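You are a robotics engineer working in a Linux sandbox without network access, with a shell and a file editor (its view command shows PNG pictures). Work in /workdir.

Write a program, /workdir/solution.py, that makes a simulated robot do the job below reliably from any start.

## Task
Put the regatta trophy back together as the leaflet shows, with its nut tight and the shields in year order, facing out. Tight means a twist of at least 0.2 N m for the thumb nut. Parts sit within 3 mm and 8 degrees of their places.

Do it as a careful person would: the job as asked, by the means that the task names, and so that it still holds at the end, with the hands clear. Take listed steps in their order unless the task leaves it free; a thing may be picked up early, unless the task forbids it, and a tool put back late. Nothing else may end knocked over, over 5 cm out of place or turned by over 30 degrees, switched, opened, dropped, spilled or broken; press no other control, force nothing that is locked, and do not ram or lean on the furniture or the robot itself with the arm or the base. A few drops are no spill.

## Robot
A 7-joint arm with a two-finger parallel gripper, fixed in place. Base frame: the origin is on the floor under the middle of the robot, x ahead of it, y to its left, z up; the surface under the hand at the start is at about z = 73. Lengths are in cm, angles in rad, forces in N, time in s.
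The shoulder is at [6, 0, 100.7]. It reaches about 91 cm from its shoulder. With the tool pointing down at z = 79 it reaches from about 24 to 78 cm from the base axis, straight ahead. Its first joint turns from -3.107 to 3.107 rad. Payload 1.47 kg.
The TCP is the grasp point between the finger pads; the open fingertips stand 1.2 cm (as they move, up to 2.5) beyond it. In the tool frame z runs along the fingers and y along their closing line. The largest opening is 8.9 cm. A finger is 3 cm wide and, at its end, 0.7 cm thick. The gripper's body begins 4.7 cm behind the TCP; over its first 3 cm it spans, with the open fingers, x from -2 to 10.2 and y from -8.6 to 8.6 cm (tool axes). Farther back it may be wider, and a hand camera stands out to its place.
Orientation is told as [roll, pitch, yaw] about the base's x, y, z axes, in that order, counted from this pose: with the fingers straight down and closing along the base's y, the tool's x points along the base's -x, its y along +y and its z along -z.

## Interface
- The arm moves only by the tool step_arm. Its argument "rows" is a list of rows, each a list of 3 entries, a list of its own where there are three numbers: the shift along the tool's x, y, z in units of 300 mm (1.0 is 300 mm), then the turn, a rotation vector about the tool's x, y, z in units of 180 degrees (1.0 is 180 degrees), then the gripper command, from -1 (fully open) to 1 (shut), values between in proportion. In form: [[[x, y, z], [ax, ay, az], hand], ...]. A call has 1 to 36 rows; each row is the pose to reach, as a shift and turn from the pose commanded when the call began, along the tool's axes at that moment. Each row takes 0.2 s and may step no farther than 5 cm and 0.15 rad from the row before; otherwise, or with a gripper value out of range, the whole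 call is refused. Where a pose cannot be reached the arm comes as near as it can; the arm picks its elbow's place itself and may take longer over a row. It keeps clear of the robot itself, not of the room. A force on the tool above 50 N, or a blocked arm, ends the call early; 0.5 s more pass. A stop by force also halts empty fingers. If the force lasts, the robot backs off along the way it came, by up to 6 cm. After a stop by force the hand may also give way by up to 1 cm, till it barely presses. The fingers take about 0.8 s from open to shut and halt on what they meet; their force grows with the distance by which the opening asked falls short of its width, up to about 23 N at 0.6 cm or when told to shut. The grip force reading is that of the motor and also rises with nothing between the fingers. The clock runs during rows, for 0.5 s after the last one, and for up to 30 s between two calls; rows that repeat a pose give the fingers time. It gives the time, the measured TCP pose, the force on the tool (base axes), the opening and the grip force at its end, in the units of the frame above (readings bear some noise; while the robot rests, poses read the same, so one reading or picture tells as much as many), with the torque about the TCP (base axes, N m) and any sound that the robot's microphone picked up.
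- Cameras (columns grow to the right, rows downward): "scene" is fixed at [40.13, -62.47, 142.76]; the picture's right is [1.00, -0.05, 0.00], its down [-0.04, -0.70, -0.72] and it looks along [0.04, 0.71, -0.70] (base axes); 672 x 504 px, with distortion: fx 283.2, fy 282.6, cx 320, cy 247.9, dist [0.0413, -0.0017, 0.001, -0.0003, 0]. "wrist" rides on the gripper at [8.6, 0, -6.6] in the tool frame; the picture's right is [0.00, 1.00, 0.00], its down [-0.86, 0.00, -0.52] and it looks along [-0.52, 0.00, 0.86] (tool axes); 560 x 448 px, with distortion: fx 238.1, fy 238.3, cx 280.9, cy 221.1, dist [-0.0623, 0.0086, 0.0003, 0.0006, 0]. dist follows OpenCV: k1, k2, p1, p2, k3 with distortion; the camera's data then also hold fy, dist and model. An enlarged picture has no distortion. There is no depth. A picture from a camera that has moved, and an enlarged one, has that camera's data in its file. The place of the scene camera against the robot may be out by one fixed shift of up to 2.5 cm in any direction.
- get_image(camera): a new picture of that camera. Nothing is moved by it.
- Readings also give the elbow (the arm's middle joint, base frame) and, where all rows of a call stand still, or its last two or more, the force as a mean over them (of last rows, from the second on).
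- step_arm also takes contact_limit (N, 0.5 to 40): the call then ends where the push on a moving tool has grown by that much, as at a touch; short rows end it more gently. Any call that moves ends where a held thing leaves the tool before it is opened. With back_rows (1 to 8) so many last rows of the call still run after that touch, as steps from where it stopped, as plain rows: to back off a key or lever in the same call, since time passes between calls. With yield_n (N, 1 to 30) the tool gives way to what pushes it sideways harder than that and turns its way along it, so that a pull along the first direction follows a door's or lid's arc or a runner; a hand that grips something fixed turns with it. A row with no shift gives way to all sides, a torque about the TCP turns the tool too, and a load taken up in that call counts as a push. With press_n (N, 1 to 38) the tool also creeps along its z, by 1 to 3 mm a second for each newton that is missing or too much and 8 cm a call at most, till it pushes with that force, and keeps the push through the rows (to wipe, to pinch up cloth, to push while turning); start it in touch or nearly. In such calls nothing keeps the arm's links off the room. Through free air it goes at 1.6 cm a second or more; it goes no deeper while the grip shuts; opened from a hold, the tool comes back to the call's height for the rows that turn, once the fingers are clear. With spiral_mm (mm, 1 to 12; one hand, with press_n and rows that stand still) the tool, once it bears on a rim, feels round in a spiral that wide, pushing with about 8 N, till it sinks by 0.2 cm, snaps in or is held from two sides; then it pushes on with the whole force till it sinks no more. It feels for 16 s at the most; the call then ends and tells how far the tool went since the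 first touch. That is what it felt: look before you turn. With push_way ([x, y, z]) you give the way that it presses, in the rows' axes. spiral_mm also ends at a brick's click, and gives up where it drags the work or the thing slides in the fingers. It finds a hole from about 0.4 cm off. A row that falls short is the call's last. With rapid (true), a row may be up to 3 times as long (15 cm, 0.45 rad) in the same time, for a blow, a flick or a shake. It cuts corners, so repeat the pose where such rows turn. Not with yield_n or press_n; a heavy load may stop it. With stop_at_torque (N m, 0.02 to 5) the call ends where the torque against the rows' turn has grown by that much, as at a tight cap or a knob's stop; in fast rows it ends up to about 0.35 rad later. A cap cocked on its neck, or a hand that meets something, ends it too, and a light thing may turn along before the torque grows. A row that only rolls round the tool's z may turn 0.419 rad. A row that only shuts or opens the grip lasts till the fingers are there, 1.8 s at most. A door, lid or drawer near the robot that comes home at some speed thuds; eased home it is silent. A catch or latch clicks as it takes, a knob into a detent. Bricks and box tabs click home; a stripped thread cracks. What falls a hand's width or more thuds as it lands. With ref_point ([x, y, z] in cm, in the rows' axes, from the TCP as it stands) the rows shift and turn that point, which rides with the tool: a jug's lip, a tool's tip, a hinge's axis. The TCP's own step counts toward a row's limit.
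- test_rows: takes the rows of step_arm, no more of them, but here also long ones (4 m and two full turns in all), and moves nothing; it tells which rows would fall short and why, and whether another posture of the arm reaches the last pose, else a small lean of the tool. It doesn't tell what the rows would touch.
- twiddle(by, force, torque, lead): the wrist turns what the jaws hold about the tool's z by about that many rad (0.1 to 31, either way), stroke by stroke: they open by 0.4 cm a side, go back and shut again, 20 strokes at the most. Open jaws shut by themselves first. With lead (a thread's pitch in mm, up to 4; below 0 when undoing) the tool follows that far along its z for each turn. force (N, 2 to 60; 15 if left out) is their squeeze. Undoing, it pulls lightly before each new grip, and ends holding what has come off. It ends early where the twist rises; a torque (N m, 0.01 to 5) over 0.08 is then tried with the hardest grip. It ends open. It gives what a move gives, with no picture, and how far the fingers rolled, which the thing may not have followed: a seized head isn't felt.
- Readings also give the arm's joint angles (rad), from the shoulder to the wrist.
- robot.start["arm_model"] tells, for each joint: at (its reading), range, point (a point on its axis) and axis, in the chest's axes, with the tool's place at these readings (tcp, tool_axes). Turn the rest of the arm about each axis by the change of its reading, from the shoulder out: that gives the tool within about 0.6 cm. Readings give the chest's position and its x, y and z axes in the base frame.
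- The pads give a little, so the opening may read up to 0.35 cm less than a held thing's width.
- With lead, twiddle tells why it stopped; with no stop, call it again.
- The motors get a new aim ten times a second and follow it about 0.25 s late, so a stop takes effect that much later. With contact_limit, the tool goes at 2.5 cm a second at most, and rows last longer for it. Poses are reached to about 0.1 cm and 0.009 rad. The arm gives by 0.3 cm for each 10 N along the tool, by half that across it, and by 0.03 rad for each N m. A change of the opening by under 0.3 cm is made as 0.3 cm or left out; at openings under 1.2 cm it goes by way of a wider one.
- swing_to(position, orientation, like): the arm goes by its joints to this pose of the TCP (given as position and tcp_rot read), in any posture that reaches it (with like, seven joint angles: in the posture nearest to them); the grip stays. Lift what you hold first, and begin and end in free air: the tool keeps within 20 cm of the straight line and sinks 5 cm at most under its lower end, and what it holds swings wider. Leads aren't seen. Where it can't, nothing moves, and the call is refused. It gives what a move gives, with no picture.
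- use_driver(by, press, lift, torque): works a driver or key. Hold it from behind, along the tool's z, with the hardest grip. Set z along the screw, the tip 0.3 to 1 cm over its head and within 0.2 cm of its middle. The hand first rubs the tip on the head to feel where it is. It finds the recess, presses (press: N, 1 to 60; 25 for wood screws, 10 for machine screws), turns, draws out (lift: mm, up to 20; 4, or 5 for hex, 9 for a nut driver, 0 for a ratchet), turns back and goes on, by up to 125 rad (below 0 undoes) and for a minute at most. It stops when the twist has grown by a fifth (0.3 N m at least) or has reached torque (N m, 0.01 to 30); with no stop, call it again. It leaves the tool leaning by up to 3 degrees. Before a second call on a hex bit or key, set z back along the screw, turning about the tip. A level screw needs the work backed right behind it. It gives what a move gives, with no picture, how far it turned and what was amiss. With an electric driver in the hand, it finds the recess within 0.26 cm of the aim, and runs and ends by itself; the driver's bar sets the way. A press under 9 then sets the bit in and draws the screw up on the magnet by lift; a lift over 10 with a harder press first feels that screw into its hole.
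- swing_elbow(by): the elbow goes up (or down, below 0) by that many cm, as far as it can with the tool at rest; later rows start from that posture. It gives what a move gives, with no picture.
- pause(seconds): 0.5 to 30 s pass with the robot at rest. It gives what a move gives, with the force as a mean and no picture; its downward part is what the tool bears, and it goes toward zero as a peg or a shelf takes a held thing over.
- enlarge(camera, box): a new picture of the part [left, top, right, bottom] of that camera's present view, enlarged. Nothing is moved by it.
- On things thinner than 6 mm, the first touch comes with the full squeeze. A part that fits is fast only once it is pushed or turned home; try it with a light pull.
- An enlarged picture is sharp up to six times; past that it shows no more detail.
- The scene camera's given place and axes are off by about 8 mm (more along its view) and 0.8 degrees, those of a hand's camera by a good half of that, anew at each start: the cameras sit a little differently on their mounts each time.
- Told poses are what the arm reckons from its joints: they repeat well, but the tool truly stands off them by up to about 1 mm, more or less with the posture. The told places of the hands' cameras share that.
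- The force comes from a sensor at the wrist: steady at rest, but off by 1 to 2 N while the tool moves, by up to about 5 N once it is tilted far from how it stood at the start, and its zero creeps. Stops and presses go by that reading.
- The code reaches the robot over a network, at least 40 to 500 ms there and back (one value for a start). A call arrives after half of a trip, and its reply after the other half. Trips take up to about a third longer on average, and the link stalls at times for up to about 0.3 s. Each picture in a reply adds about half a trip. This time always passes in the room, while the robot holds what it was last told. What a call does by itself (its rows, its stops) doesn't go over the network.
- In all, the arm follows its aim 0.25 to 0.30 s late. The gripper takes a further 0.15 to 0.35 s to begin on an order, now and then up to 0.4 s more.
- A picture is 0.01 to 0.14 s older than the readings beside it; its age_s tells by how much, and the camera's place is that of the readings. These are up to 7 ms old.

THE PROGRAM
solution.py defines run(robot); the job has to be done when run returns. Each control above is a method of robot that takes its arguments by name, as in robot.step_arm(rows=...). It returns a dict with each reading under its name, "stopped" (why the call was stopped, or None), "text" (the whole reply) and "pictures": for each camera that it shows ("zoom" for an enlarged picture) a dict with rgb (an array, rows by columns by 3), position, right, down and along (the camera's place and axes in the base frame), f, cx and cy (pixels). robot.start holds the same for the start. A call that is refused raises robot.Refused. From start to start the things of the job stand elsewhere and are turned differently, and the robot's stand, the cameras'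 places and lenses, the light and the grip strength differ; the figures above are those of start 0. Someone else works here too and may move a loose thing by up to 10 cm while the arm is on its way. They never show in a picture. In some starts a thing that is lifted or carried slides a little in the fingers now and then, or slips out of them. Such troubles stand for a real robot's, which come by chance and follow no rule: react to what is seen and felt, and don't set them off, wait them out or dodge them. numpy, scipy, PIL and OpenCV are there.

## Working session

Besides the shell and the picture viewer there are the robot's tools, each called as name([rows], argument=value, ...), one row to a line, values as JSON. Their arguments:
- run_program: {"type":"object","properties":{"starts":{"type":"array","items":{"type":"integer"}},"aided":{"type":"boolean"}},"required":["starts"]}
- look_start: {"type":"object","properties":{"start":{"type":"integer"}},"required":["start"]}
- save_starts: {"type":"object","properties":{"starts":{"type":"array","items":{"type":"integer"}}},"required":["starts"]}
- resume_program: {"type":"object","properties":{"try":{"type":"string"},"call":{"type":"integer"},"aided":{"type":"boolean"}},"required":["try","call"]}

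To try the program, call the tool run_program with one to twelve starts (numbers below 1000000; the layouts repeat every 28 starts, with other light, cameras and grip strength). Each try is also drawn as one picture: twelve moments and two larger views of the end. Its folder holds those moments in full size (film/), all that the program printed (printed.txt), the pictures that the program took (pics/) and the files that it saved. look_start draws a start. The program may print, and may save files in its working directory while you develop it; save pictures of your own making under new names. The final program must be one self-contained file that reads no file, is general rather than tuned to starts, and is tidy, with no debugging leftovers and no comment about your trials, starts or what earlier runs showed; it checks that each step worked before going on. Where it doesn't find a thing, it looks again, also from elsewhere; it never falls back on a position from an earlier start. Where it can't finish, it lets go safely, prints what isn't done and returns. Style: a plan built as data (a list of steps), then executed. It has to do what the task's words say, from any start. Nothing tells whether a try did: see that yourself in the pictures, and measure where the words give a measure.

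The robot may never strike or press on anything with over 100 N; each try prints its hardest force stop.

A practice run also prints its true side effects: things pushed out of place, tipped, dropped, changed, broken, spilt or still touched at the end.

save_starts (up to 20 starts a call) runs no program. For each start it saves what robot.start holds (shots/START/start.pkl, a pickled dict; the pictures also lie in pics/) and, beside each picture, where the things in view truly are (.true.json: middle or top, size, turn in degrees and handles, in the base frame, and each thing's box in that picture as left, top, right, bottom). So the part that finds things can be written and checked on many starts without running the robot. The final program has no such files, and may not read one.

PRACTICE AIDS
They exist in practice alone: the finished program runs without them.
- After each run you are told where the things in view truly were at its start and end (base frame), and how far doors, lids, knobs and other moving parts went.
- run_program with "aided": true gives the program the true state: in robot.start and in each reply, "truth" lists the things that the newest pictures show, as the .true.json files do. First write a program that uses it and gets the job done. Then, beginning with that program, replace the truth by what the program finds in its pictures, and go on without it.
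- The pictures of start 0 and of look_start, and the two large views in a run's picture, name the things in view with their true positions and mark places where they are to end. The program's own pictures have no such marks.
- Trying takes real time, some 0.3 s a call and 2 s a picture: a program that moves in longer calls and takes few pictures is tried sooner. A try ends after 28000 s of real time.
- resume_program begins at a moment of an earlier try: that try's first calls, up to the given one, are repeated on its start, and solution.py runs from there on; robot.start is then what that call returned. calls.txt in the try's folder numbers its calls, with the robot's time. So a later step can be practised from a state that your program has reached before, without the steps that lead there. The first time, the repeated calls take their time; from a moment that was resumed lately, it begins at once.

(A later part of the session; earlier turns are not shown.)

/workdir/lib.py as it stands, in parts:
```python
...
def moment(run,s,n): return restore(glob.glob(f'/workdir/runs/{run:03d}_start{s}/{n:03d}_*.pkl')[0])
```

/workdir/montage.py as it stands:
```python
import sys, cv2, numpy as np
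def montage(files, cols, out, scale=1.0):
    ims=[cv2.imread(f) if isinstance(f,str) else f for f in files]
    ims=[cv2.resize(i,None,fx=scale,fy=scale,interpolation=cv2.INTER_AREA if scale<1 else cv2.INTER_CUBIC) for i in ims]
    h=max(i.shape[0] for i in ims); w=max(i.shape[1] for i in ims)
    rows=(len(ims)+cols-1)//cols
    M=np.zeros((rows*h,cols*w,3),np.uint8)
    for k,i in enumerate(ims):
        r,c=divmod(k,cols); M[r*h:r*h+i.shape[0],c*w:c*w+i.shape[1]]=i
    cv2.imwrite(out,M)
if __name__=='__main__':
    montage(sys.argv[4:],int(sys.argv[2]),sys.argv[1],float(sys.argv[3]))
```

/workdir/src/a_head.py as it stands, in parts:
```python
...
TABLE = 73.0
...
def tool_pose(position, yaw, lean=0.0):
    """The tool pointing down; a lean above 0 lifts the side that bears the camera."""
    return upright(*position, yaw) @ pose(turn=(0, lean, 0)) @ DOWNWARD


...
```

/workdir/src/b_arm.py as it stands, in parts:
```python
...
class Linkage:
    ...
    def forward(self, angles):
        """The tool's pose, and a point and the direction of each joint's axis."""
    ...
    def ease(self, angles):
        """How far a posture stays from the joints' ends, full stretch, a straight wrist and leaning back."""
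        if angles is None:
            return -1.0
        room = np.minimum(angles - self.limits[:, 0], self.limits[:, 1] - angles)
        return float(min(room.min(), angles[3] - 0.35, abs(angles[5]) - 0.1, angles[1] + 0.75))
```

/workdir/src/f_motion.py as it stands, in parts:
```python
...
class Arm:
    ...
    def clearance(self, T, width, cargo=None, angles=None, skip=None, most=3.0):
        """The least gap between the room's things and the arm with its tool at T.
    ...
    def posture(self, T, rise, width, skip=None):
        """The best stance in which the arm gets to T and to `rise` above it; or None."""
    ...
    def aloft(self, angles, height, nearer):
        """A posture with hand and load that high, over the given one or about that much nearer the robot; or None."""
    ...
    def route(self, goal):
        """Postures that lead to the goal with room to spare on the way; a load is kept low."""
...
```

```bash
cd /workdir; cat lib.py; cat dev_log.py; cat dev_drop.py dev_ring.py; cat ed.py; ls runs | tail -5; ls runs/*037* | head -20
```

```text
import glob, pickle, os, time, json, sys
for f in sorted(glob.glob('/workdir/src/[a-z]_*.py')):
    if 'h_job' in f and os.environ.get('NOJOB'): continue
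    exec(compile(open(f).read(),f,'exec'))
from montage import montage
np.set_printoptions(precision=3,suppress=True,linewidth=170)
def load(f): return pickle.load(open(f,'rb'))
def draw(v,things,scale=1.0,gamma=0.75):
    im=((v.rgb[...,::-1]/255.)**gamma*255).astype(np.uint8)
    im=cv2.resize(im,None,fx=scale,fy=scale,interpolation=cv2.INTER_CUBIC)
    for t in things:
        pts,w,px,n=v.outline(t)
        if not len(px): continue
        r=max(1.2,0.05/v.pixel_size(pts.mean(0)))
        off,cl=v.edges_near(px,n,r)
        for p,o,c in zip(px,off,cl):
            q=(p+0.5)*scale-0.5
            cv2.circle(im,(int(round(q[0]*16)),int(round(q[1]*16))),10,(0,255,0) if abs(o)<r and c>0.4 else (255,0,255),-1,cv2.LINE_AA,4)
    return im
class FakeRobot:
    class Refused(Exception): pass
    def __init__(s,start): s.start=load(f'/workdir/shots/{start%28}/start.pkl'); s.start.setdefault('stopped',None)
NAMES={'plinth':'trophy plinth','round tier':'round tier','bell foot':'bell foot','column':'column','sea disc':'sea disc','thumb nut':'thumb nut','hull':'boat hull'}
def truth_of(s):
    tr={}
    for f in glob.glob(f'/workdir/shots/{s%28}/pics/*.true.json'):
        cur={}
        for t in json.load(open(f))['things']: cur.setdefault(t['name'],[]).append(t)
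        for n,v in cur.items():
            if len(v)>=len(tr.get(n,[])): tr[n]=v
    for f in glob.glob(f'/workdir/runs/015_start*/truth.pkl'):
        if int(f.split('_start')[1].split('/')[0])%28==s%28:
            for n,v in load(f).items(): tr.setdefault(n,v)
    T=lambda n:upright(*tr[n][0]['centre'][:2],TABLE,np.radians(tr[n][0]['yaw']))
    out={k:T(n) for k,n in NAMES.items() if n in tr}
    if 'hull' in out: out['hull']=out['hull']@upright(0.73)
    out['block']=T('rudder')@upright(-0.14,3.05); ys=tr['year shield']
    out['strip']=T('shield strip') if 'shield strip' in tr else upright(*np.mean([y['centre'][:2] for y in ys],0),TABLE,np.radians(ys[0]['yaw']))
    if 'leaflet' in tr: out['leaflet']=T('leaflet')
    elif os.path.exists(f'/workdir/runs/014_start{s%28}/true.pkl'): out['leaflet']=load(f'/workdir/runs/014_start{s%28}/true.pkl')['leaflet']
    return out,tr
def sweeps(s,mount,things=(),key='pic'):
    ds=[load(f'/workdir/runs/015_start{s}/sweep{k}.pkl') for k in range(7)]
    return [View(d[key],mount,[(fingers(d['width']),d['hand'])],things) for d in ds]
SW=[122,123,135,113,120,127,131,114,124,139,125]
def restore(f):
    """job and views from a logged moment"""
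    d=load(f); s=int(f.split('_start')[1].split('/')[0]); job=Job(FakeRobot(s)); job.eye.mount.put(d['mount']); job.arm.hand.put(d['hand']); job.arm.width=d['width']; job.arm.angles=d['angles']
    job.hold.put(d['hold'][0],job.arm.hand); job.hold.local=d['hold'][1]; job.arm.load_width=d['load_width']; job.scout.calibrated=True; job.grip=d.get('grip') and Grip(*d['grip']); job.eye.on_tool=d.get('on_tool',job.eye.on_tool)
    for n,(home,local,par) in d['things'].items():
        t=job.things[n]; t.put(home,None if par is None else job.hold if par=='hold' else job.things[par]); t.local=local
        if par=='hold': job.arm.load=t
    job.arm.things[:]=[job.things[n] for n in d['known']]
    job.arm.bounds[1:]=[Thing('furniture',k,parent=job.things['leaflet']) for k in (FURNITURE,CLUTTER)]
    views=[View(p,job.eye.mount,[(fingers(w),h)],job.arm.things) for p,h,w,_ in d['views']]
    for v,x in zip(views,d['views']): v.truth=x[3]
    return job,views
def moment(run,s,n): return restore(glob.glob(f'/workdir/runs/{run:03d}_start{s}/{n:03d}_*.pkl')[0])


# ---- development hooks
import pickle, time, traceback
DEV = {"n": 0, "truth": {}, "calls": 0}
np.set_printoptions(precision=3, suppress=True, linewidth=170)
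def draw(v, things, gamma=0.75):
    im = ((v.rgb[..., ::-1] / 255.) ** gamma * 255).astype(np.uint8).copy()
    for t in things:
        pts, w, px, n = v.outline(t)
        if not len(px): continue
        r = max(1.2, 0.05 / v.pixel_size(pts.mean(0)))
        off, cl = v.edges_near(px, n, r)
        for p, o, c in zip(px, off, cl):
            cv2.circle(im, (int(round(p[0] * 16)), int(round(p[1] * 16))), 10, (0, 255, 0) if abs(o) < r and c > 0.4 else (255, 0, 255), -1, cv2.LINE_AA, 4)
    return im
def state():
    job = DEV["job"]
    return dict(call=DEV["calls"], mount=job.eye.mount.local, hand=job.arm.hand.pose, width=job.arm.width, hold=(job.hold.home, job.hold.local),
                on_tool=job.eye.on_tool, grip=job.grip and tuple(job.grip), known=[t.name for t in job.arm.things], angles=job.arm.angles, load_width=job.arm.load_width, tight=job.tight,
                things={t.name: (t.home, t.local, getattr(t.parent, "name", None if t.parent is None else "hold")) for t in job.things.values()})
def log(word, views, things, extra=""):
    DEV["n"] += 1
    name = f"{DEV['n']:03d}_{word}_{things[0].name.split()[0]}"
    t = things[0]; ims = []
    for v in views:
        im = draw(v, things); cv2.putText(im, name, (4, 14), 0, 0.5, (0, 255, 255), 1); ims.append(cv2.resize(im, (560, 448)))
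    if ims: cv2.imwrite(name + ".jpg", np.hstack(ims[:3]))
    offs = [np.array(x["centre"]) - t.middle for v in views[-1:] for x in v.truth or [] if t.name.split()[-1] in x["name"] or t.name in x["name"]]
    if offs: extra += f" true-off {min(offs, key=np.linalg.norm).round(1)}"
    if offs and word == "rank": extra += " " + str([(x["centre"][2], x["tilt"]) for x in views[-1].truth if x["name"].split()[-1] in (t.name.split()[-1], "sail") and x.get("tilt", 0) > 8])
    print(" ", name, "c", DEV["calls"], [round(support(views, [x]), 2) for x in things[:1] + things[:1][0].chain[1:][-1:] if isinstance(x, Thing)], extra)
    pickle.dump(dict(state(), views=[(v.pic, v.told_hand, v.width, v.truth) for v in views]), open(name + ".pkl", "wb"))
def delta(f):
    D = inverse(f.home) @ f.local; return f"{D[:3,3].round(2)} {np.degrees(turn_of(D)).round(1)}"
class Spy:
    def __init__(s, r): s.r = r; s.start = r.start; s.Refused = r.Refused; s.take(r.start)
    def take(s, rep):
        cur = {}
        for t in rep.get("truth") or []: cur.setdefault(t["name"], []).append(t)
        for n, ts in cur.items():
            old = DEV["truth"].get(n); held = DEV.get("job") and DEV["job"].arm.load
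            if old and n != "year shield" and np.linalg.norm(np.subtract(old[0]["centre"], ts[0]["centre"])) > 0.45 and not (held and (held.name.split()[-1] in n or held.name in n)):
                print("   MOVED", n, old[0]["centre"], ts[0]["centre"], old[0].get("yaw"), ts[0].get("yaw"), ts[0].get("tilt"), "call", DEV["calls"])
        DEV["truth"].update(cur); DEV["last_truth"] = rep.get("truth")
        if rep.get("pictures"): DEV["pic"] = list(rep["pictures"].values())[0]
    def __getattr__(s, name):
        def call(**kw):
            try: rep = getattr(s.r, name)(**kw)
            except s.Refused as e: print("   REFUSED", name, str(e)[:150]); raise
            finally: DEV["calls"] += 1
            s.take(rep)
            if rep["stopped"] or name == "twiddle" or "press_n" in kw or "heard" in rep["text"]:
                print("   ", name, "c", DEV["calls"], rep["position"], rep["ft_force"], "w", rep["width"], "spiral" * ("press_n" in kw), (rep["stopped"] or "")[:70], [l for l in rep["text"].split("\n") if l.startswith("heard")] or "")
            return rep
        return call
def wrap_method(cls, name, after=None, before=None):
    f = getattr(cls, name)
    def g(self, *a, **k):
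        if before: before(self, *a, **k)
        try: out = f(self, *a, **k)
        except (Trouble, Defeat) as e:
            if after: after(self, e, *a, **k)
            raise
        if after: after(self, out, *a, **k)
        return out
    setattr(cls, name, g)
def on_look(eye, v, *a, **k):
    if isinstance(v, View): DEV["view"] = v; v.pic, v.told_hand, v.width, v.truth = DEV["pic"], eye.arm.hand.pose, eye.arm.width, DEV["last_truth"]
wrap_method(Eye, "look", on_look)
wrap_method(Scout, "confirm", lambda s, out, views, thing, *a, **k: log("MISS" if out else "conf", views, [thing] + [t for t in s.group(thing.chain[-1]) if t is not thing], delta(thing) if thing.parent else ""))
wrap_method(Job, "refit_load", lambda j, out, *a, **k: log("held", [DEV["view"]], [j.arm.load], delta(j.hold) + f" w{j.arm.reading['width']}" + (f" home {j.hold.home[:3,3].round(2)} {np.degrees(turn_of(j.hold.home)).round(1)}" if gap_between(j.hold.home, np.eye(4))[0] > 0.25 or gap_between(j.hold.home, np.eye(4))[1] > 0.04 else "")))
def on_rank(s, out, views, thing, places):
    keep = thing.home, thing.local, thing.parent; thing.put(*out[0][1:])
    vs = sorted(views, key=lambda v: -v.outline(thing)[1].sum())
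    log("rank", vs, s.group(thing), str([(round(m, 2), *Frame(T, p).pose[:3, 3].round(1).tolist(), round(T[2, 2], 1), p and p.name) for m, T, p in out[:3]]).replace("np.float64", ""))
    thing.home, thing.local, thing.parent = keep
wrap_method(Scout, "rank", on_rank)
wrap_method(Scout, "single_out", lambda s, out, thing, *a: print("  single_out", thing.name, out, thing.middle.round(1), thing.pose[2, :3].round(2), "merit", DEV.get("merit"), "cpu", round(time.process_time())))
wrap_method(Scout, "merit", lambda s, out, *a: DEV.update(merit=round(float(out), 2)))
wrap_method(Scout, "calibrate", lambda s, out: print("  calibrated", out, delta(s.eye.mount), "c", DEV["calls"]))
def before_read(s, views, shields):
    for sh in shields: print("   face", sh.local[:3, 3].round(1), [f and (round(float(f[0]), 2), int(f[1]), f[2].round(2).tolist()) for f in (v.face(sh) for v in views)])
plain_read = Scout.read_shields
Scout.read_shields = lambda s, views, shields: (before_read(s, views, shields), plain_read(views, shields))[1]
wrap_method(Eye, "centre", lambda e, out: print("   centre", e.on_tool[:3, 3].round(2), "bias", e.arm.bias[:3, 3].round(2)))
wrap_method(Job, "sound", lambda j, out, *a: print("   sounded", j.hold.local[:3, 3].round(2)))
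wrap_method(Job, "drag", lambda j, out, part: print("  drag", part.name, out))
def lean(T): return round(float(np.degrees(np.arccos(min(1, -T[2, 2])))) * (1 if T[2, 0] > -0.01 else -1))
wrap_method(Job, "choose_grip", lambda j, out, step: isinstance(out, tuple) and out[0] and print("  grip w", out[0].width, "lean", lean(out[1].tool), "cost", round(out[1].cost, 2), "rise", out[1].rise, out[1].angles.round(1)))
wrap_method(Job, "choose_spot", lambda j, out, step, skip: isinstance(out, tuple) and print("  spot", out[0].base and out[0].base.name, out[0].seat[:3, 3].round(1), round(out[0].seat[2, 2], 1), "short", out[0].short, "lean", lean(out[1].tool), "cost", round(out[1].cost, 2), "rise", out[1].rise, out[1].angles.round(1)))
wrap_method(Job, "insert", lambda j, out, spot: j.arm.load and print("   inserted", j.offset(spot).round(2), j.arm.reading["ft_force"]))
wrap_method(Job, "mount", before=lambda j, step: j.done(step) or print(step.part, "c", DEV["calls"], "t", j.arm.reading["clock"], "cpu", round(time.process_time())))
wrap_method(Job, "__init__", lambda j, out, robot: DEV.update(job=j))
clean_run = run
def front_view(job):
    plinth = job.things["plinth"]
    if plinth in job.arm.things and any(job.eye.visit(apply(plinth.pose, (0, -4.5, 5)), d, yaw_of(plinth.pose) + 1.57, (-0.2, -0.4, 0)) for d in (26, 32, 38)):
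        v = job.eye.look(np.vstack([s.corners for s in job.scout.shields]), 2.0); job.scout.confirm([v], plinth); before_read(job.scout, [v], job.scout.shields)
        cv2.imwrite("front.png", v.rgb[..., ::-1])
def run(robot):
    try:
        clean_run(Spy(robot))
        if "front" in DEVOPT: front_view(DEV["job"])
    except Exception: traceback.print_exc(file=__import__("sys").stdout)
    print("END c", DEV["calls"], "t", DEV["job"].arm.reading["clock"], "cpu", round(time.process_time())); print(" " * 3000)
DEVOPT = {"front"}


# ---- stress: parts are dropped on the way
import zlib
DROP = dict(parts=list(ENAMELS), upto=8, done=set())
plain_deliver, plain_carry = Job.deliver, Job.carry_out
def dropping_deliver(job, skip):
    arm, part = job.arm, job.arm.load
    if part.name not in DROP["parts"] or part.name in DROP["done"]: return plain_deliver(job, skip)
    DROP["done"].add(part.name); step = MOUNTS[part.name]
    rng = DROP.setdefault("rng", np.random.default_rng(zlib.crc32(str(job.things["plinth"].pose[:2, 3].round()).encode()) + DROP.get("seed", 0)))
    goal = (job.things[step.base].pose @ step.seat)[:3, 3]
    for k in range(80):
        p = part.middle + (goal - part.middle) * rng.uniform(0.2, 0.9) + rng.normal(0, 2.0, 3)
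        gap = min(job.things[n].shape.distance(apply(inverse(job.things[n].pose), [(*p[:2], TABLE + 0.5)]), 9) for n in ("plinth", "strip", "block", "hull"))
        if k < DROP.get("near", 40) and not -1 < gap < 2.0 + 0.2 * part.shape.radius: continue
        T = upright(*p[:2], 0, rng.uniform(-1.5, 1.5)) @ pose(turn=arm.hand.pose[:3, 1] * DROP.get('tip', 0) * rng.uniform(0.5, 1)) @ pose(-part.middle) @ arm.hand.pose
        T = raised(T, part.middle[2])
        if job.eye.go(raised(T, TABLE + rng.uniform(7, 10) - part.corners[:, 2].min())): break
    else: return plain_deliver(job, skip)
    job.hints[part] += mishaps(Spot(job.things[step.base], step.seat, step.stroke))
    arm.load = None; part.put(part.pose); arm.set_jaws(opening(arm.load_width))
    print("  ## dropped", part.name, part.middle.round(1))
    raise Missing(part, "has slipped out of the fingers")
def going_on(job, step):
    if PLAN.index(step) >= DROP["upto"] or step.action == "proofread" and DROP.get("failed"): return
    try: plain_carry(job, step)
    except Defeat as defeat:
        print("  ## GAVE UP", defeat); job.let_go(); job.lost.clear(); DROP["failed"] = True
        if step.part: job.things[step.part].put(upright(0, -80, TABLE))
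Job.deliver, Job.carry_out = dropping_deliver, going_on


# ---- stress: no shields; the rings are dropped, tilted, on their way to the rod
DROP.update(parts=["bell foot", "sea disc", "thumb nut"], upto=7, near=0, tip=1.25, seed=1)
PLAN[:] = [s for s in PLAN if "shield" not in (s.part or "") and s.action not in ("read", "proofread", "review")]
DEVOPT.clear()
def highest(entries):
    entries = list(entries)
    if __import__("sys")._getframe(1).f_code.co_name == "turn_over": print("  ## ways", [(round(float(m), 2), round(float(T[2, 2]), 1)) for m, T in entries])
    return max(entries, key=lambda entry: entry[0])
def sub(f,a,b):
    s=open(f).read(); assert s.count(a)==1,(f,a,s.count(a)); open(f,'w').write(s.replace(a,b))
037_start18
037_start20
037_start26
037_start3
037_start9
runs/037_start11:
001_rank_plinth.jpg
001_rank_plinth.pkl
002_rank_leaflet.jpg
002_rank_leaflet.pkl
003_rank_block.jpg
003_rank_block.pkl
004_rank_strip.jpg
004_rank_strip.pkl
005_rank_strip.jpg
005_rank_strip.pkl
006_rank_hull.jpg
006_rank_hull.pkl
007_rank_sea.jpg
007_rank_sea.pkl
008_rank_round.jpg
008_rank_round.pkl
009_rank_bell.jpg
009_rank_bell.pkl
010_rank_column.jpg
```

```bash
cd /workdir; cat src/a_head.py src/b_arm.py; cat src/e_view.py
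```

```text
"""Puts the regatta trophy back together, step by step as its leaflet shows.

Lengths are in cm, angles in rad, forces in N.  A pose is a 4 x 4 matrix.
"""
from collections import namedtuple
from contextlib import suppress
from functools import lru_cache
from itertools import cycle, islice, product

import cv2
import numpy as np
from scipy.optimize import linear_sum_assignment
from scipy.signal import detrend
from scipy.spatial import ConvexHull
from scipy.spatial.transform import Rotation

TABLE = 73.0
UP = np.array([0.0, 0.0, 1.0])


class Trouble(Exception):
    """Something did not go as planned."""


class Refusal(Trouble):
    """The robot would not do what it was told."""


class Defeat(Exception):
    """The job cannot be finished."""


class Missing(Trouble):
    """A thing is not where it was believed to be."""

    def __init__(self, thing, news="is not where it was"):
        super().__init__(f"the {thing.name} {news}")
        self.thing = thing


# ---------------------------------------------------------------- poses

def pose(position=(0, 0, 0), turn=(0, 0, 0)):
    """The pose with this position and this rotation vector."""
    T = np.eye(4)
    T[:3, :3] = cv2.Rodrigues(np.array(turn, float))[0]
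    T[:3, 3] = position
    return T


def upright(x=0.0, y=0.0, z=0.0, yaw=0.0):
    return pose((x, y, z), (0, 0, yaw))


def inverse(T):
    out = np.eye(4)
    out[:3, :3] = T[:3, :3].T
    out[:3, 3] = -T[:3, :3].T @ T[:3, 3]
    return out


def apply(T, points):
    return np.asarray(points, float) @ T[:3, :3].T + T[:3, 3]


def turn_of(T):
    return Rotation.from_matrix(T[:3, :3]).as_rotvec()


def yaw_of(T):
    return float(np.arctan2(-T[0, 1], T[1, 1]))


def raised(T, height):
    return pose((0, 0, height)) @ T


def slid(T, goal):
    """A pose, slid and turned on level ground to where another is."""
    out = upright(yaw=yaw_of(goal @ inverse(T))) @ T
    out[:2, 3] = goal[:2, 3]
    return out


def wrap(angle):
    return (angle + np.pi) % (2 * np.pi) - np.pi


def unit(v):
    return v / np.maximum(np.linalg.norm(v, axis=-1, keepdims=True), 1e-12)


def highest(entries):
    """Of some tuples, the one that begins with the greatest number."""
    return max(entries, key=lambda entry: entry[0])


def gap_between(A, B):
    """Distance and angle from one pose to another."""
    D = inverse(A) @ B
    return float(np.linalg.norm(D[:3, 3])), float(np.linalg.norm(turn_of(D)))


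DOWNWARD = pose(turn=(0, np.pi, 0))


def tool_pose(position, yaw, lean=0.0):
    """The tool pointing down; a lean above 0 lifts the side that bears the camera."""
    return upright(*position, yaw) @ pose(turn=(0, lean, 0)) @ DOWNWARD


class Frame:
    """A pose within a parent frame.  A fit moves `local` about the expected pose, `home`."""

    def __init__(self, local=np.eye(4), parent=None):
        self.put(local, parent)

    def put(self, local, parent=None):
        self.local, self.home, self.parent = local, local, parent

    @property
    def pose(self):
        return self.local if self.parent is None else self.parent.pose @ self.local

    @property
    def chain(self):
        return [self] + ([] if self.parent is None else self.parent.chain)



# ---------------------------------------------------------------- the arm

class Linkage:
    """Forward and inverse kinematics from the robot's own description."""

    def __init__(self, start):
        model = start["arm_model"]
        chest = np.array(start["chest position"], float)
        self.rest = np.array(model["at"])
        self.limits = np.array(model["range"])
        self.points = np.array(model["point"]) + chest
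        self.axes = unit(np.array(model["axis"]))
        self.tool = np.eye(4)
        self.tool[:3, :3] = Rotation.from_matrix(np.array(model["tool_axes"]).T).as_matrix()
        self.tool[:3, 3] = np.array(model["tcp"]) + chest
        self.shoulder = self.points[0]

    def forward(self, angles):
        """The tool's pose, and a point and the direction of each joint's axis."""
        R, t = np.eye(3), np.zeros(3)
        points, axes = np.empty((7, 3)), np.empty((7, 3))
        for i, change in enumerate(angles - self.rest):
            points[i], axes[i] = R @ self.points[i] + t, R @ self.axes[i]
            step = cv2.Rodrigues(axes[i] * change)[0]
            R, t = step @ R, step @ (t - points[i]) + points[i]
        T = np.eye(4)
        T[:3, :3], T[:3, 3] = R, t
        return T @ self.tool, points, axes

    def bearing(self, position):
        return float(np.arctan2(position[1] - self.shoulder[1], position[0] - self.shoulder[0]))

    def radius(self, position):
        return float(np.hypot(*(position[:2] - self.shoulder[:2])))

    def solve(self, T, swivel=0.0, near=None):
        """Joint angles for a pose, elbow up, with the third joint at swivel; or None."""
        if near is None:
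            wrist = T[:3, 3] - 24 * T[:3, 2]
            heading = self.bearing(wrist)
            stretch = np.clip((self.radius(wrist) - 42) / 30, -0.6, 0.9)
            near = [heading - swivel, 0.7 * stretch, swivel, 2.1 - 1.4 * stretch, 0, 1.2,
                    wrap(heading - yaw_of(T) - np.pi)]
        angles = np.array(near, float)
        angles[2] = swivel
        free = [0, 1, 3, 4, 5, 6]
        for _ in range(30):
            now, points, axes = self.forward(angles)
            miss = np.r_[(T[:3, 3] - now[:3, 3]) / 30, cv2.Rodrigues(T[:3, :3] @ now[:3, :3].T)[0].ravel()]
            if np.linalg.norm(miss) < 1e-3:
                angles[6] = wrap(angles[6])
                return angles
            J = np.c_[np.cross(axes, now[:3, 3] - points) / 30, axes].T[:, free]
            step = np.linalg.solve(J.T @ J + 1e-4 * np.eye(6), J.T @ miss)
            angles[free] += step * min(1.0, 0.5 / np.abs(step).max())
        return None

    def ease(self, angles):
        """How far a posture stays from the joints' ends, full stretch, a straight wrist and leaning back."""
        if angles is None:
            return -1.0
        room = np.minimum(angles - self.limits[:, 0], self.limits[:, 1] - angles)
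        return float(min(room.min(), angles[3] - 0.35, abs(angles[5]) - 0.1, angles[1] + 0.75))

# ---------------------------------------------------------------- pictures

EDGE = 0.03  # the slope of log brightness, per pixel, that half counts as an edge


class View(Frame):
    """A picture and its camera.  `mount` is how the camera truly sits against its told pose."""

    def __init__(self, picture, mount, hand=(), things=()):
        told = np.eye(4)
        axes = np.array([picture["right"], picture["down"], picture["along"]]).T
        told[:3, :3], told[:3, 3] = Rotation.from_matrix(axes).as_matrix(), picture["position"]
        super().__init__(told)
        self.mount, self.hand, self.things = mount, hand, things
        self.rgb = np.ascontiguousarray(picture["rgb"])
        self.tone = cv2.GaussianBlur(np.log(self.rgb.astype(np.float32) + 25), (0, 0), 0.8)
        self.size = np.array(self.rgb.shape[1::-1])
        self.focal = np.array([picture["f"], picture.get("fy", picture["f"])])
        self.centre = np.array([picture["cx"], picture["cy"]])
        self.dist = picture.get("dist")

    @property
    def camera(self):
        return self.local @ self.mount.local

    @property
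    def eye(self):
        return self.camera[:3, 3]

    def project(self, points, camera=None):
        q = apply(inverse(self.camera if camera is None else camera), points)
        flat = q[..., :2] / np.maximum(q[..., 2:], 0.3 * np.abs(q[..., :2]).max(-1, keepdims=True) + 1e-6)
        if self.dist is not None:
            r2 = (flat ** 2).sum(-1, keepdims=True)
            flat = flat * (1 + self.dist[0] * r2 + self.dist[1] * r2 ** 2)
        return flat * self.focal + self.centre

    def shows(self, points, own=None):
        """Which of these points are in the picture with nothing known before them."""
        pixels = self.project(points)
        free = ((pixels >= 3) & (pixels <= self.size - 4)).all(1)
        screens = [(shape, T, -0.05 if own and own.held else 0.12) for shape, T in self.hand]
        screens += [(thing.shape, thing.pose, -0.02) for thing in self.things if thing is not own]
        for shape, T, margin in screens:
            back = inverse(T)
            free[free] = ~shape.hides(apply(back, points[free]), apply(back, self.eye), margin)
        return free

    def glimpses(self, points, own=None):
        """Whether enough of these points show to be of use."""
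        return bool(self.shows(points, own).sum() > min(len(points) / 10, 12))

    def open_part(self, skipped):
        """A mask of the picture without the hand and the known things, but for those skipped."""
        mask = np.ones(self.rgb.shape[:2], np.float32)
        screens = list(self.hand) + [(thing.shape, thing.pose) for thing in self.things if thing not in skipped]
        for shape, T in screens:
            for corners in shape.corners:
                rim = cv2.convexHull(self.project(apply(T, corners)).round().astype(np.int32))
                cv2.fillConvexPoly(mask, rim, 0.0)
        return cv2.erode(mask, np.ones((5, 5)), borderValue=0)

    def pixel_size(self, point):
        return float(np.linalg.norm(point - self.eye) / self.focal[0])

    @staticmethod
    def read(image, pixels):
        pixels = pixels.astype(np.float32)
        return cv2.remap(image, pixels[..., 0], pixels[..., 1], cv2.INTER_LINEAR,
                         borderMode=cv2.BORDER_REPLICATE)

    def tones(self, thing, points):
        """The log colours at those of a thing's points that show."""
        points = apply(thing.pose, points)
        points = points[self.shows(points)]
        if not len(points):
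            return np.zeros((0, 3))
        return np.log(self.read(self.rgb, self.project(points)[None])[0] + 5.0)

    def hue(self, thing, points):
        """The hue at a thing's points; None if too few show."""
        tones = self.tones(thing, points)
        return np.median(tones[:, ::2] - tones[:, 1:2], axis=0) if len(tones) > len(points) / 3 else None

    def face(self, shield):
        """Of the shield's side that shows: how strongly it is lettered, its sign along y, and its hue; or None."""
        sight = unit(apply(inverse(shield.pose), self.eye) - shield.shape.middle)
        side = np.sign(sight[1])
        rows = np.array([[(x, 0.2 * side, z) for x in np.linspace(-1.1, 1.1, 31)] for z in np.arange(1.1, 3, 0.15)])
        hue, lines = self.hue(shield, np.vstack(rows[:3])), [self.tones(shield, row) for row in rows[2:]]
        ripples = sorted(detrend(line[:, :2].mean(1)).std() for line in lines if len(line) > 24)
        return (ripples[-3], side, hue) if abs(sight[1]) > 0.2 and len(ripples) > 7 and hue is not None else None

    def outline(self, thing):
        """The thing's edge points that show, their weights, pixels and normals in the picture."""
        shape, T = thing.shape, thing.pose
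        index = shape.seen_from(apply(inverse(T), self.eye))
        index = index[self.shows(apply(T, shape.points[index]), thing)]
        points = apply(T, shape.points[index])
        pixels = self.project(points)
        along = self.project(points + 0.01 * shape.along[index] @ T[:3, :3].T) - pixels
        length = np.minimum(np.linalg.norm(along, axis=1) * shape.lengths[index] / 0.01, 8.0)
        return points, length / 4, pixels, unit(along)[:, ::-1] * (1, -1)

    def edges_near(self, pixels, normals, reach):
        """For each pixel, how far along its normal the likeliest edge lies, and how clear it is."""
        offsets = np.arange(-int(2 * reach) - 2, int(2 * reach) + 2.1, 0.5)
        sideways = normals[:, ::-1] * (1, -1)
        line = pixels[:, None] + offsets[None, :, None] * normals[:, None]
        profile = sum(self.read(self.tone, line + s * sideways[:, None]) for s in (-2, 0, 2)) / 3
        slope = np.linalg.norm(profile[:, 4:] - profile[:, :-4], axis=2) / 2
        offsets = offsets[3:-3]
        before, here, after = slope[:, :-2], slope[:, 1:-1], slope[:, 2:]
        strength = here ** 2 / (here ** 2 + EDGE ** 2)
        merit = ((here >= before) & (here > after)) * strength * here ** 0.25 \
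            * np.exp(-0.5 * (offsets / reach) ** 2)
        rows, best = np.arange(len(pixels)), merit.argmax(1)
        a, b, c = before[rows, best], here[rows, best], after[rows, best]
        fine = 0.25 * (a - c) / np.minimum(a - 2 * b + c, -1e-9)
        return offsets[best] + np.clip(fine, -0.25, 0.25), strength[rows, best] * (merit[rows, best] > 0)

    def support(self, thing, across=False):
        """The share of the thing's visible edges that the picture bears out; or of those that run across it."""
        points, weight, pixels, normals = self.outline(thing)
        if len(points) < 6:
            return 0.0
        if across:
            weight = weight * normals[:, 1] ** 4
        reach = max(1.2, 0.05 / self.pixel_size(points.mean(0)))
        offset, clear = self.edges_near(pixels, normals, reach)
        return float((weight * clear * np.exp(-0.5 * (offset / reach) ** 2)).sum() / (weight.sum() + 0.1 + 2 * across))


def support(views, things):
    """The mean support for these things, by how much of them each view shows."""
    pairs = [(view.support(thing), view.outline(thing)[1].sum() ** 0.5) for view in views for thing in things]
    shares, weights = np.array(pairs).reshape(-1, 2).T
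    return float(shares @ weights / (weights.sum() + 0.3))


def fit(sights, slack, reaches=(0.4, 0.25, 0.15, 0.08, 0.05, 0.05)):
    """Moves frames so that the things' edges fall on the edges in the pictures.

    sights lists (view, thing) pairs.  slack gives, for each frame that may move, how far it is
    likely to be from its home along and about its three axes.
    """
    frames = list(slack)
    stiffness = np.concatenate([1 / np.square(slack[frame]) for frame in frames])
    for distance in reaches:
        strays = [inverse(frame.home) @ frame.local for frame in frames]
        normal = np.diag(stiffness)
        pull = -stiffness * np.concatenate([np.r_[D[:3, 3], turn_of(D)] for D in strays])
        for view, thing in sights:
            points, weight, pixels, normals = view.outline(thing)
            if len(points) < 4:
                continue
            reach = max(1.5, distance / view.pixel_size(points.mean(0)))
            offset, clear = view.edges_near(pixels, normals, reach)
            weight = weight * clear / (1 + (offset / reach) ** 2) ** 2 / (4 + reach ** 2 / 4)
            slope = np.stack([((view.project(points + nudge) - pixels) * normals).sum(1)
                              for nudge in 1e-3 * np.eye(3)], axis=1) / 1e-3
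            movers = [(frame, frame.pose, 1) for frame in thing.chain]
            movers += [(view, view.local, -1), (view.mount, view.camera, -1)]
            J = np.zeros((len(points), len(stiffness)))
            for frame, T, sign in movers:
                if frame in slack:
                    axes, k = T[:3, :3] @ strays[frames.index(frame)][:3, :3].T, 6 * frames.index(frame)
                    J[:, k:k + 6] = sign * np.c_[slope @ axes, np.cross(points - T[:3, 3], slope) @ axes]
            normal += J.T @ (J * weight[:, None])
            pull += J.T @ (weight * offset)
        for frame, D, step in zip(frames, strays, np.linalg.solve(normal, pull).reshape(-1, 6)):
            frame.local = frame.home @ pose(D[:3, 3] + step[:3], step[3:]) @ pose(turn=turn_of(D))


def scan(views, group, ground, span, spins, count, floor=None):
    """The likeliest places on level ground for a group of things, by their edges as seen from above.

    The things have to be put as if they stood on the origin.  `ground` is the pose of the middle
    of the area to search, `span` its half length and half width, and `floor` the thing whose top it
    is, if any.  Gives ground poses.
    """
    above, rows = 1000.0 * UP, []
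    for thing in group:
        shape, T = thing.shape, thing.pose
        index = shape.seen_from(apply(inverse(T), above))
        rows.append(np.c_[apply(T, shape.points[index]), shape.along[index] @ T[:2, :3].T, shape.lengths[index]])
    rows = np.vstack(rows)
    rows = rows[rows[:, 2] > -0.1]
    length = np.cumsum(rows[:, 5] * np.hypot(rows[:, 3], rows[:, 4]))
    rows = rows[np.searchsorted(length, (np.arange(100) + 0.5) * length[-1] / 100)]
    spots, ways = rows[:, 0] + 1j * rows[:, 1], np.angle(rows[:, 3] + 1j * rows[:, 4])
    radius = np.abs(spots).max()
    cell = float(np.clip(radius / 30, 0.2, 0.6))
    levels = np.round(rows[:, 2] / cell / 2) * cell * 2
    border = int(radius / cell) + 2
    across, down = (np.array(span) / cell).astype(int)
    x, y = np.meshgrid(np.arange(-across - border, across + border + 1), np.arange(-down - border, down + border + 1))
    plane = apply(ground, cell * np.stack([x, y, 0 * x], axis=-1))

    sums = {level: np.zeros(x.shape, np.complex64) for level in set(levels)}
    counts = {level: np.full(x.shape, 0.3, np.float32) for level in set(levels)}
    for view in views:
        blur = 0.4 * cell / view.pixel_size(np.r_[view.eye[:2], TABLE])
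        picture = np.dstack([cv2.GaussianBlur(view.tone, (0, 0), blur), view.open_part(group + [floor])])
        for level in sums:
            flat_view = view.read(picture, view.project(plane + level * UP))
            slopes = [cv2.Sobel(flat_view[..., :3], -1, i, 1 - i, scale=0.125) for i in (1, 0)]
            doubled = ((slopes[0] + 1j * slopes[1]) ** 2).sum(2)
            sums[level] += flat_view[..., 3] * doubled / (np.abs(doubled) + (2 * EDGE) ** 2)
            counts[level] += flat_view[..., 3]
    fields = {level: sums[level] / counts[level] for level in sums}

    peaks = []
    for yaw in np.linspace(0, 2 * np.pi, int(4 * radius / cell) if spins else 1, endpoint=False):
        score = np.zeros((2 * down + 1, 2 * across + 1), np.float32)
        for spot, way, level in zip(spots * np.exp(1j * yaw) / cell, ways + yaw, levels):
            i, j = border + round(spot.imag), border + round(spot.real)
            score -= (fields[level][i:i + 2 * down + 1, j:j + 2 * across + 1] * complex(np.exp(-2j * way))).real
        i, j = np.nonzero(score == cv2.dilate(score, np.ones((7, 7))))
        peaks += [(score[i[k], j[k]], upright(cell * (j[k] - across), cell * (i[k] - down), 0, yaw))
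                  for k in np.argsort(-score[i, j])[:count]]
    places = []
    for _, T in sorted(peaks, key=lambda peak: -peak[0]):
        if all(shift > 6 * cell or turn > 0.4 for shift, turn in (gap_between(T, other) for other in places)):
            places.append(T)
        if len(places) == count:
            break
    return [ground @ T for T in places]
```

```bash
cd /workdir; grep -n "dropped" -B6 -A22 runs/037_start9/printed.txt | cut -c1-220 | head -120; sed -n 150,175p runs/037_start9/calls.txt | cut -c1-260; ls runs/037_start9/*.pkl | tail -12
```

```text
43-  025_conf_bell c 141 [0.93]  true-off [ 0.  -0.1 -0.2]
44-    step_arm c 143 [17.92, 32.71, 75.67] [-1.9, -0.2, 1.5] w 5.49  stopped in row 26: the force on the tool changed by as much as was ask 
45-  026_conf_bell c 145 [0.92]  true-off [ 0.  -0.1 -0.2]
46-  027_held_bell c 148 [0.92] [ 0.06 -0.02  0.09] [-0.1 -0.5 -0.4] w4.37 true-off [ 0.  -0.1 -0.2]
47-   REFUSED swing_to it found no way there; nothing moved
48-   REFUSED swing_to it found no way there; nothing moved
49:  ## dropped bell foot [23.5 44.  82.3]
50-the bell foot has slipped out of the fingers; trying again
51-  028_rank_bell c 166 [0.0, 0.0] [((-0.05), 30.5, 46.2, 78.3, (1.0), 'plinth'), ((-0.05), 30.5, 46.2, 82.9, (1.0), 'plinth'), ((-0.05), 32.6, 48.0, 86.8, (1.0), 'plinth')]
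52-  single_out bell foot False [28.3 44.2 87.5] [0.   0.29 0.96] merit 0.05 cpu 95
53-  029_rank_bell c 166 [0.0, 0.0] [((-0.05), 30.5, 46.2, 78.3, (1.0), 'plinth'), ((-0.05), 30.5, 46.2, 82.9, (1.0), 'plinth'), ((-0.05), 32.6, 48.0, 86.8, (1.0), 'plinth')]
54-  single_out bell foot False [28.3 44.2 87.5] [0.   0.29 0.96] merit 0.05 cpu 102
55-  030_rank_bell c 166 [0.0, 0.0] [((-0.05), 30.5, 46.2, 78.3, (1.0), 'plinth'), ((-0.05), 30.5, 46.2, 82.9, (1.0), 'plinth'), ((-0.05), 32.6, 48.0, 86.8, (1.0), 'plinth')]
56-  single_out bell foot False [28.3 44.2 87.5] [0.   0.29 0.96] merit 0.05 cpu 104
57-  031_rank_bell c 167 [0.0, 0.0] [((-0.05), 30.5, 46.2, 78.3, (1.0), 'plinth'), ((-0.05), 30.5, 46.2, 82.9, (1.0), 'plinth'), ((-0.05), 32.6, 48.0, 86.8, (1.0), 'plinth')]
58-  single_out bell foot False [28.3 44.2 87.5] [0.   0.29 0.96] merit 0.05 cpu 107
59-  032_rank_bell c 168 [0.0, 0.0] [((-0.05), 30.5, 46.2, 78.3, (1.0), 'plinth'), ((-0.05), 30.5, 46.2, 82.9, (1.0), 'plinth'), ((-0.05), 32.6, 48.0, 86.8, (1.0), 'plinth')]
60-  single_out bell foot False [28.3 44.2 87.5] [0.   0.29 0.96] merit 0.05 cpu 110
61-  033_rank_bell c 169 [0.0, 0.0] [((-0.05), 30.5, 46.2, 78.3, (1.0), 'plinth'), ((-0.05), 30.5, 46.2, 82.9, (1.0), 'plinth'), ((-0.05), 32.6, 48.0, 86.8, (1.0), 'plinth')]
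62-  single_out bell foot False [28.3 44.2 87.5] [0.   0.29 0.96] merit 0.05 cpu 114
63-  ## GAVE UP the bell foot is nowhere to be seen
64-column c 172 t 390.3 cpu 114
65-  grip w 2.6 lean 15 cost 0.26 rise 4.5 [ 1.4  0.7  0.   1.5  0.1  0.6 -0.2]
66-  034_conf_column c 182 [0.86] 
67-  035_conf_column c 185 [0.9] 
68-  036_held_column c 188 [0.86] [ 0.    0.02 -0.03] [-0.1  0.1  0.2] w2.47
69-  spot plinth [0.  0.7 6.8] 1.0 short 0.0 lean 15 cost 0.42 rise 10.5 [ 1.1  0.   0.   2.2 -0.1  0.7  0.5]
70-  037_conf_plinth c 192 [0.78] 
71-  038_held_column c 195 [0.87] [-0.    0.01 -0.03] [-0.3  0.1 -0. ] w2.47
--
87-  049_conf_column c 241 [0.58, 0.9] [-0.09 -0.09 -0.17] [ 0.8 -0.3  0.1]
88-sea disc c 241 t 524.5 cpu 133
89-  grip w 5.0 lean 15 cost 0.26 rise 4.5 [ 1.7  1.   0.   1.1 -0.   0.8  0.1]
90-  050_conf_sea c 248 [0.9] 
91-  051_conf_sea c 251 [0.95] 
92-  052_held_sea c 254 [0.91] [-0.01  0.02  0.02] [-0.1 -0.1  0. ] w4.91
93:  ## dropped sea disc [ 9.3 59.1 81.6]
94-the sea disc has slipped out of the fingers; trying again
95-  053_rank_sea c 268 [0.88] [((0.88), 6.8, 63.8, 73.0, (1.0), None), ((0.84), 6.9, 63.8, 74.2, (-1.0), None), ((0.55), 18.4, 40.5, 74.2, (-1.0), None)]
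96-  054_rank_sea c 291 [0.6] [((0.9), 6.8, 63.8, 73.0, (1.0), None), ((0.63), 6.9, 63.8, 74.2, (-1.0), None)]
97-  055_rank_sea c 291 [0.59] [((0.9), 6.8, 63.8, 73.0, (1.0), None), ((0.9), 6.8, 63.8, 73.0, (1.0), None), ((0.6), 6.9, 63.8, 74.2, (-1.0), None)]
98-  ## ways [(0.9, 1.0), (0.76, -1.0)]
99-  single_out sea disc True [ 6.8 63.8 73.8] [-0. -0.  1.] merit 0.9 cpu 142
100-sea disc c 291 t 612.5 cpu 142
101-  grip w 5.0 lean 0 cost 0.02 rise 4.5 [ 1.6  0.8  0.   1.4 -0.   0.9 -1.2]
102-  056_conf_sea c 299 [0.89] 
103-  057_conf_sea c 302 [0.95] 
104-  058_held_sea c 305 [0.93] [-0.    0.02  0.  ] [-0.1 -0.2 -0.1] w4.99
105-  spot plinth [0.  0.7 9.4] 1.0 short 0.0 lean 0 cost 0.01 rise 7.5 [ 1.1  0.2  0.   1.9  0.   1.  -0.4]
106-  059_conf_plinth c 309 [0.81] 
107-  060_held_sea c 312 [0.93] [ 0.    0.02 -0.01] [-0.1 -0.1 -0. ] w4.99
108-  061_conf_plinth c 313 [0.79] 
109-   inserted [-0.02 -0.   -0.  ] [-1.0, 0.2, -0.8]
110-  062_conf_sea c 319 [0.72, 0.84] [-0.06 -0.07 -1.07] [-4.9 -1.2 -0. ]
111-  063_conf_sea c 326 [0.85, 0.81] [ 0.08 -0.02 -1.4 ] [-0.3 -0.2  0.4]
112-sea disc c 326 t 675.7 cpu 146
113-  grip w 5.0 lean 0 cost 0.38 rise 9.0 [ 1.1  0.2  0.   1.9 -0.   1.  -0. ]
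114-  064_conf_sea c 331 [0.91, 0.85] [-0.05  0.07 -0.01] [0.1 0.1 0.3]
115-  065_conf_sea c 334 [0.91, 0.86] [-0.05  0.06 -0.07] [0.5 0.3 0.4]
150 330.4 s swing_to
151 332.8 s step_arm
152 335.1 s step_arm
153 337.3 s step_arm
154 339.5 s step_arm
155 341.8 s step_arm
156 343.8 s swing_to
157 345.8 s step_arm
158 347.2 s step_arm
159 348.5 s step_arm
160 349.7 s step_arm
161 351.1 s step_arm
162 352.3 s step_arm
163 354.2 s step_arm
164 356.4 s step_arm
165 374.9 s step_arm
166 379.3 s step_arm
167 383.8 s step_arm
168 388.3 s step_arm
169 389.3 s step_arm
170 390.3 s step_arm
171 395.4 s step_arm
172 397.1 s swing_to
173 398.7 s swing_to
174 400.8 s swing_to
175 402.8 s swing_to
runs/037_start9/273_rank_thumb.pkl
runs/037_start9/274_rank_plinth.pkl
runs/037_start9/275_rank_plinth.pkl
runs/037_start9/276_rank_plinth.pkl
runs/037_start9/277_rank_plinth.pkl
runs/037_start9/278_rank_plinth.pkl
runs/037_start9/279_rank_plinth.pkl
runs/037_start9/280_rank_plinth.pkl
runs/037_start9/281_rank_plinth.pkl
runs/037_start9/282_rank_plinth.pkl
runs/037_start9/283_rank_plinth.pkl
runs/037_start9/284_rank_plinth.pkl
```

```bash
cd /workdir; cat > t64.py <<'EOF'
from lib import *
for n in (28,31,33):
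    job,views=moment(37,9,n); arm=job.arm
    print(n,arm.angles,arm.hand.pose, arm.linkage.ease(arm.angles))
    print(' fwd',arm.linkage.forward(arm.angles)[0][:3,3])
    part=job.things['bell foot']
    arm.things[:]=[t for t in arm.things if t is not part]
    print(' room',arm.clearance(arm.hand.pose,arm.width,None,arm.angles))
    T=tool_pose((30,30,TABLE+30),1.0,0.1); st=arm.posture(T,0,arm.width); print(' goal',st.angles)
    for nearer in (0,3,7): print(' aloft',nearer,[None if (a:=arm.aloft(arm.angles,h,nearer)) is None else a.round(1) for h in (17,27,37)])
    try: print(len(arm.route(st.angles)))
    except Trouble as e: print(e)
EOF
python t64.py
```

```text
28 [ 2.997  0.253 -1.559  2.798 -2.665  0.977 -3.061] [[ 0.101  0.829  0.55  22.52 ]
 [ 0.145 -0.559  0.816 42.592]
 [ 0.984 -0.003 -0.176 88.435]
 [ 0.     0.     0.     1.   ]] -0.006669999999999732
 fwd [22.587 42.55  88.476]
 room 3.0
 goal [-0.029 -0.359  0.8    2.083  0.23   1.418  2.82 ]
 aloft 0 [None, None, None]
 aloft 3 [None, None, None]
 aloft 7 [None, None, None]
no free way for the arm
31 [ 3.054  0.408 -1.581  2.784 -2.66   0.887 -2.932] [[ 0.101  0.829  0.55  22.48 ]
 [ 0.145 -0.559  0.816 42.572]
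 [ 0.984 -0.003 -0.176 89.005]
 [ 0.     0.     0.     1.   ]] 0.00033000000000038554
 fwd [22.524 42.559 89.06 ]
 room 3.0
 goal [-0.029 -0.359  0.8    2.083  0.23   1.418  2.82 ]
 aloft 0 [None, None, None]
 aloft 3 [None, None, None]
 aloft 7 [None, None, None]
no free way for the arm
33 [ 3.053  0.407 -1.581  2.786 -2.662  0.888 -2.932] [[ 0.101  0.828  0.552 22.54 ]
 [ 0.145 -0.561  0.815 42.522]
 [ 0.984 -0.002 -0.176 88.994]
 [ 0.     0.     0.     1.   ]] 0.0013300000000002754
 fwd [22.555 42.479 88.993]
 room 3.0
 goal [-0.029 -0.359  0.8    2.083  0.23   1.418  2.82 ]
 aloft 0 [None, None, None]
 aloft 3 [None, None, None]
 aloft 7 [None, None, None]
no free way for the arm
```

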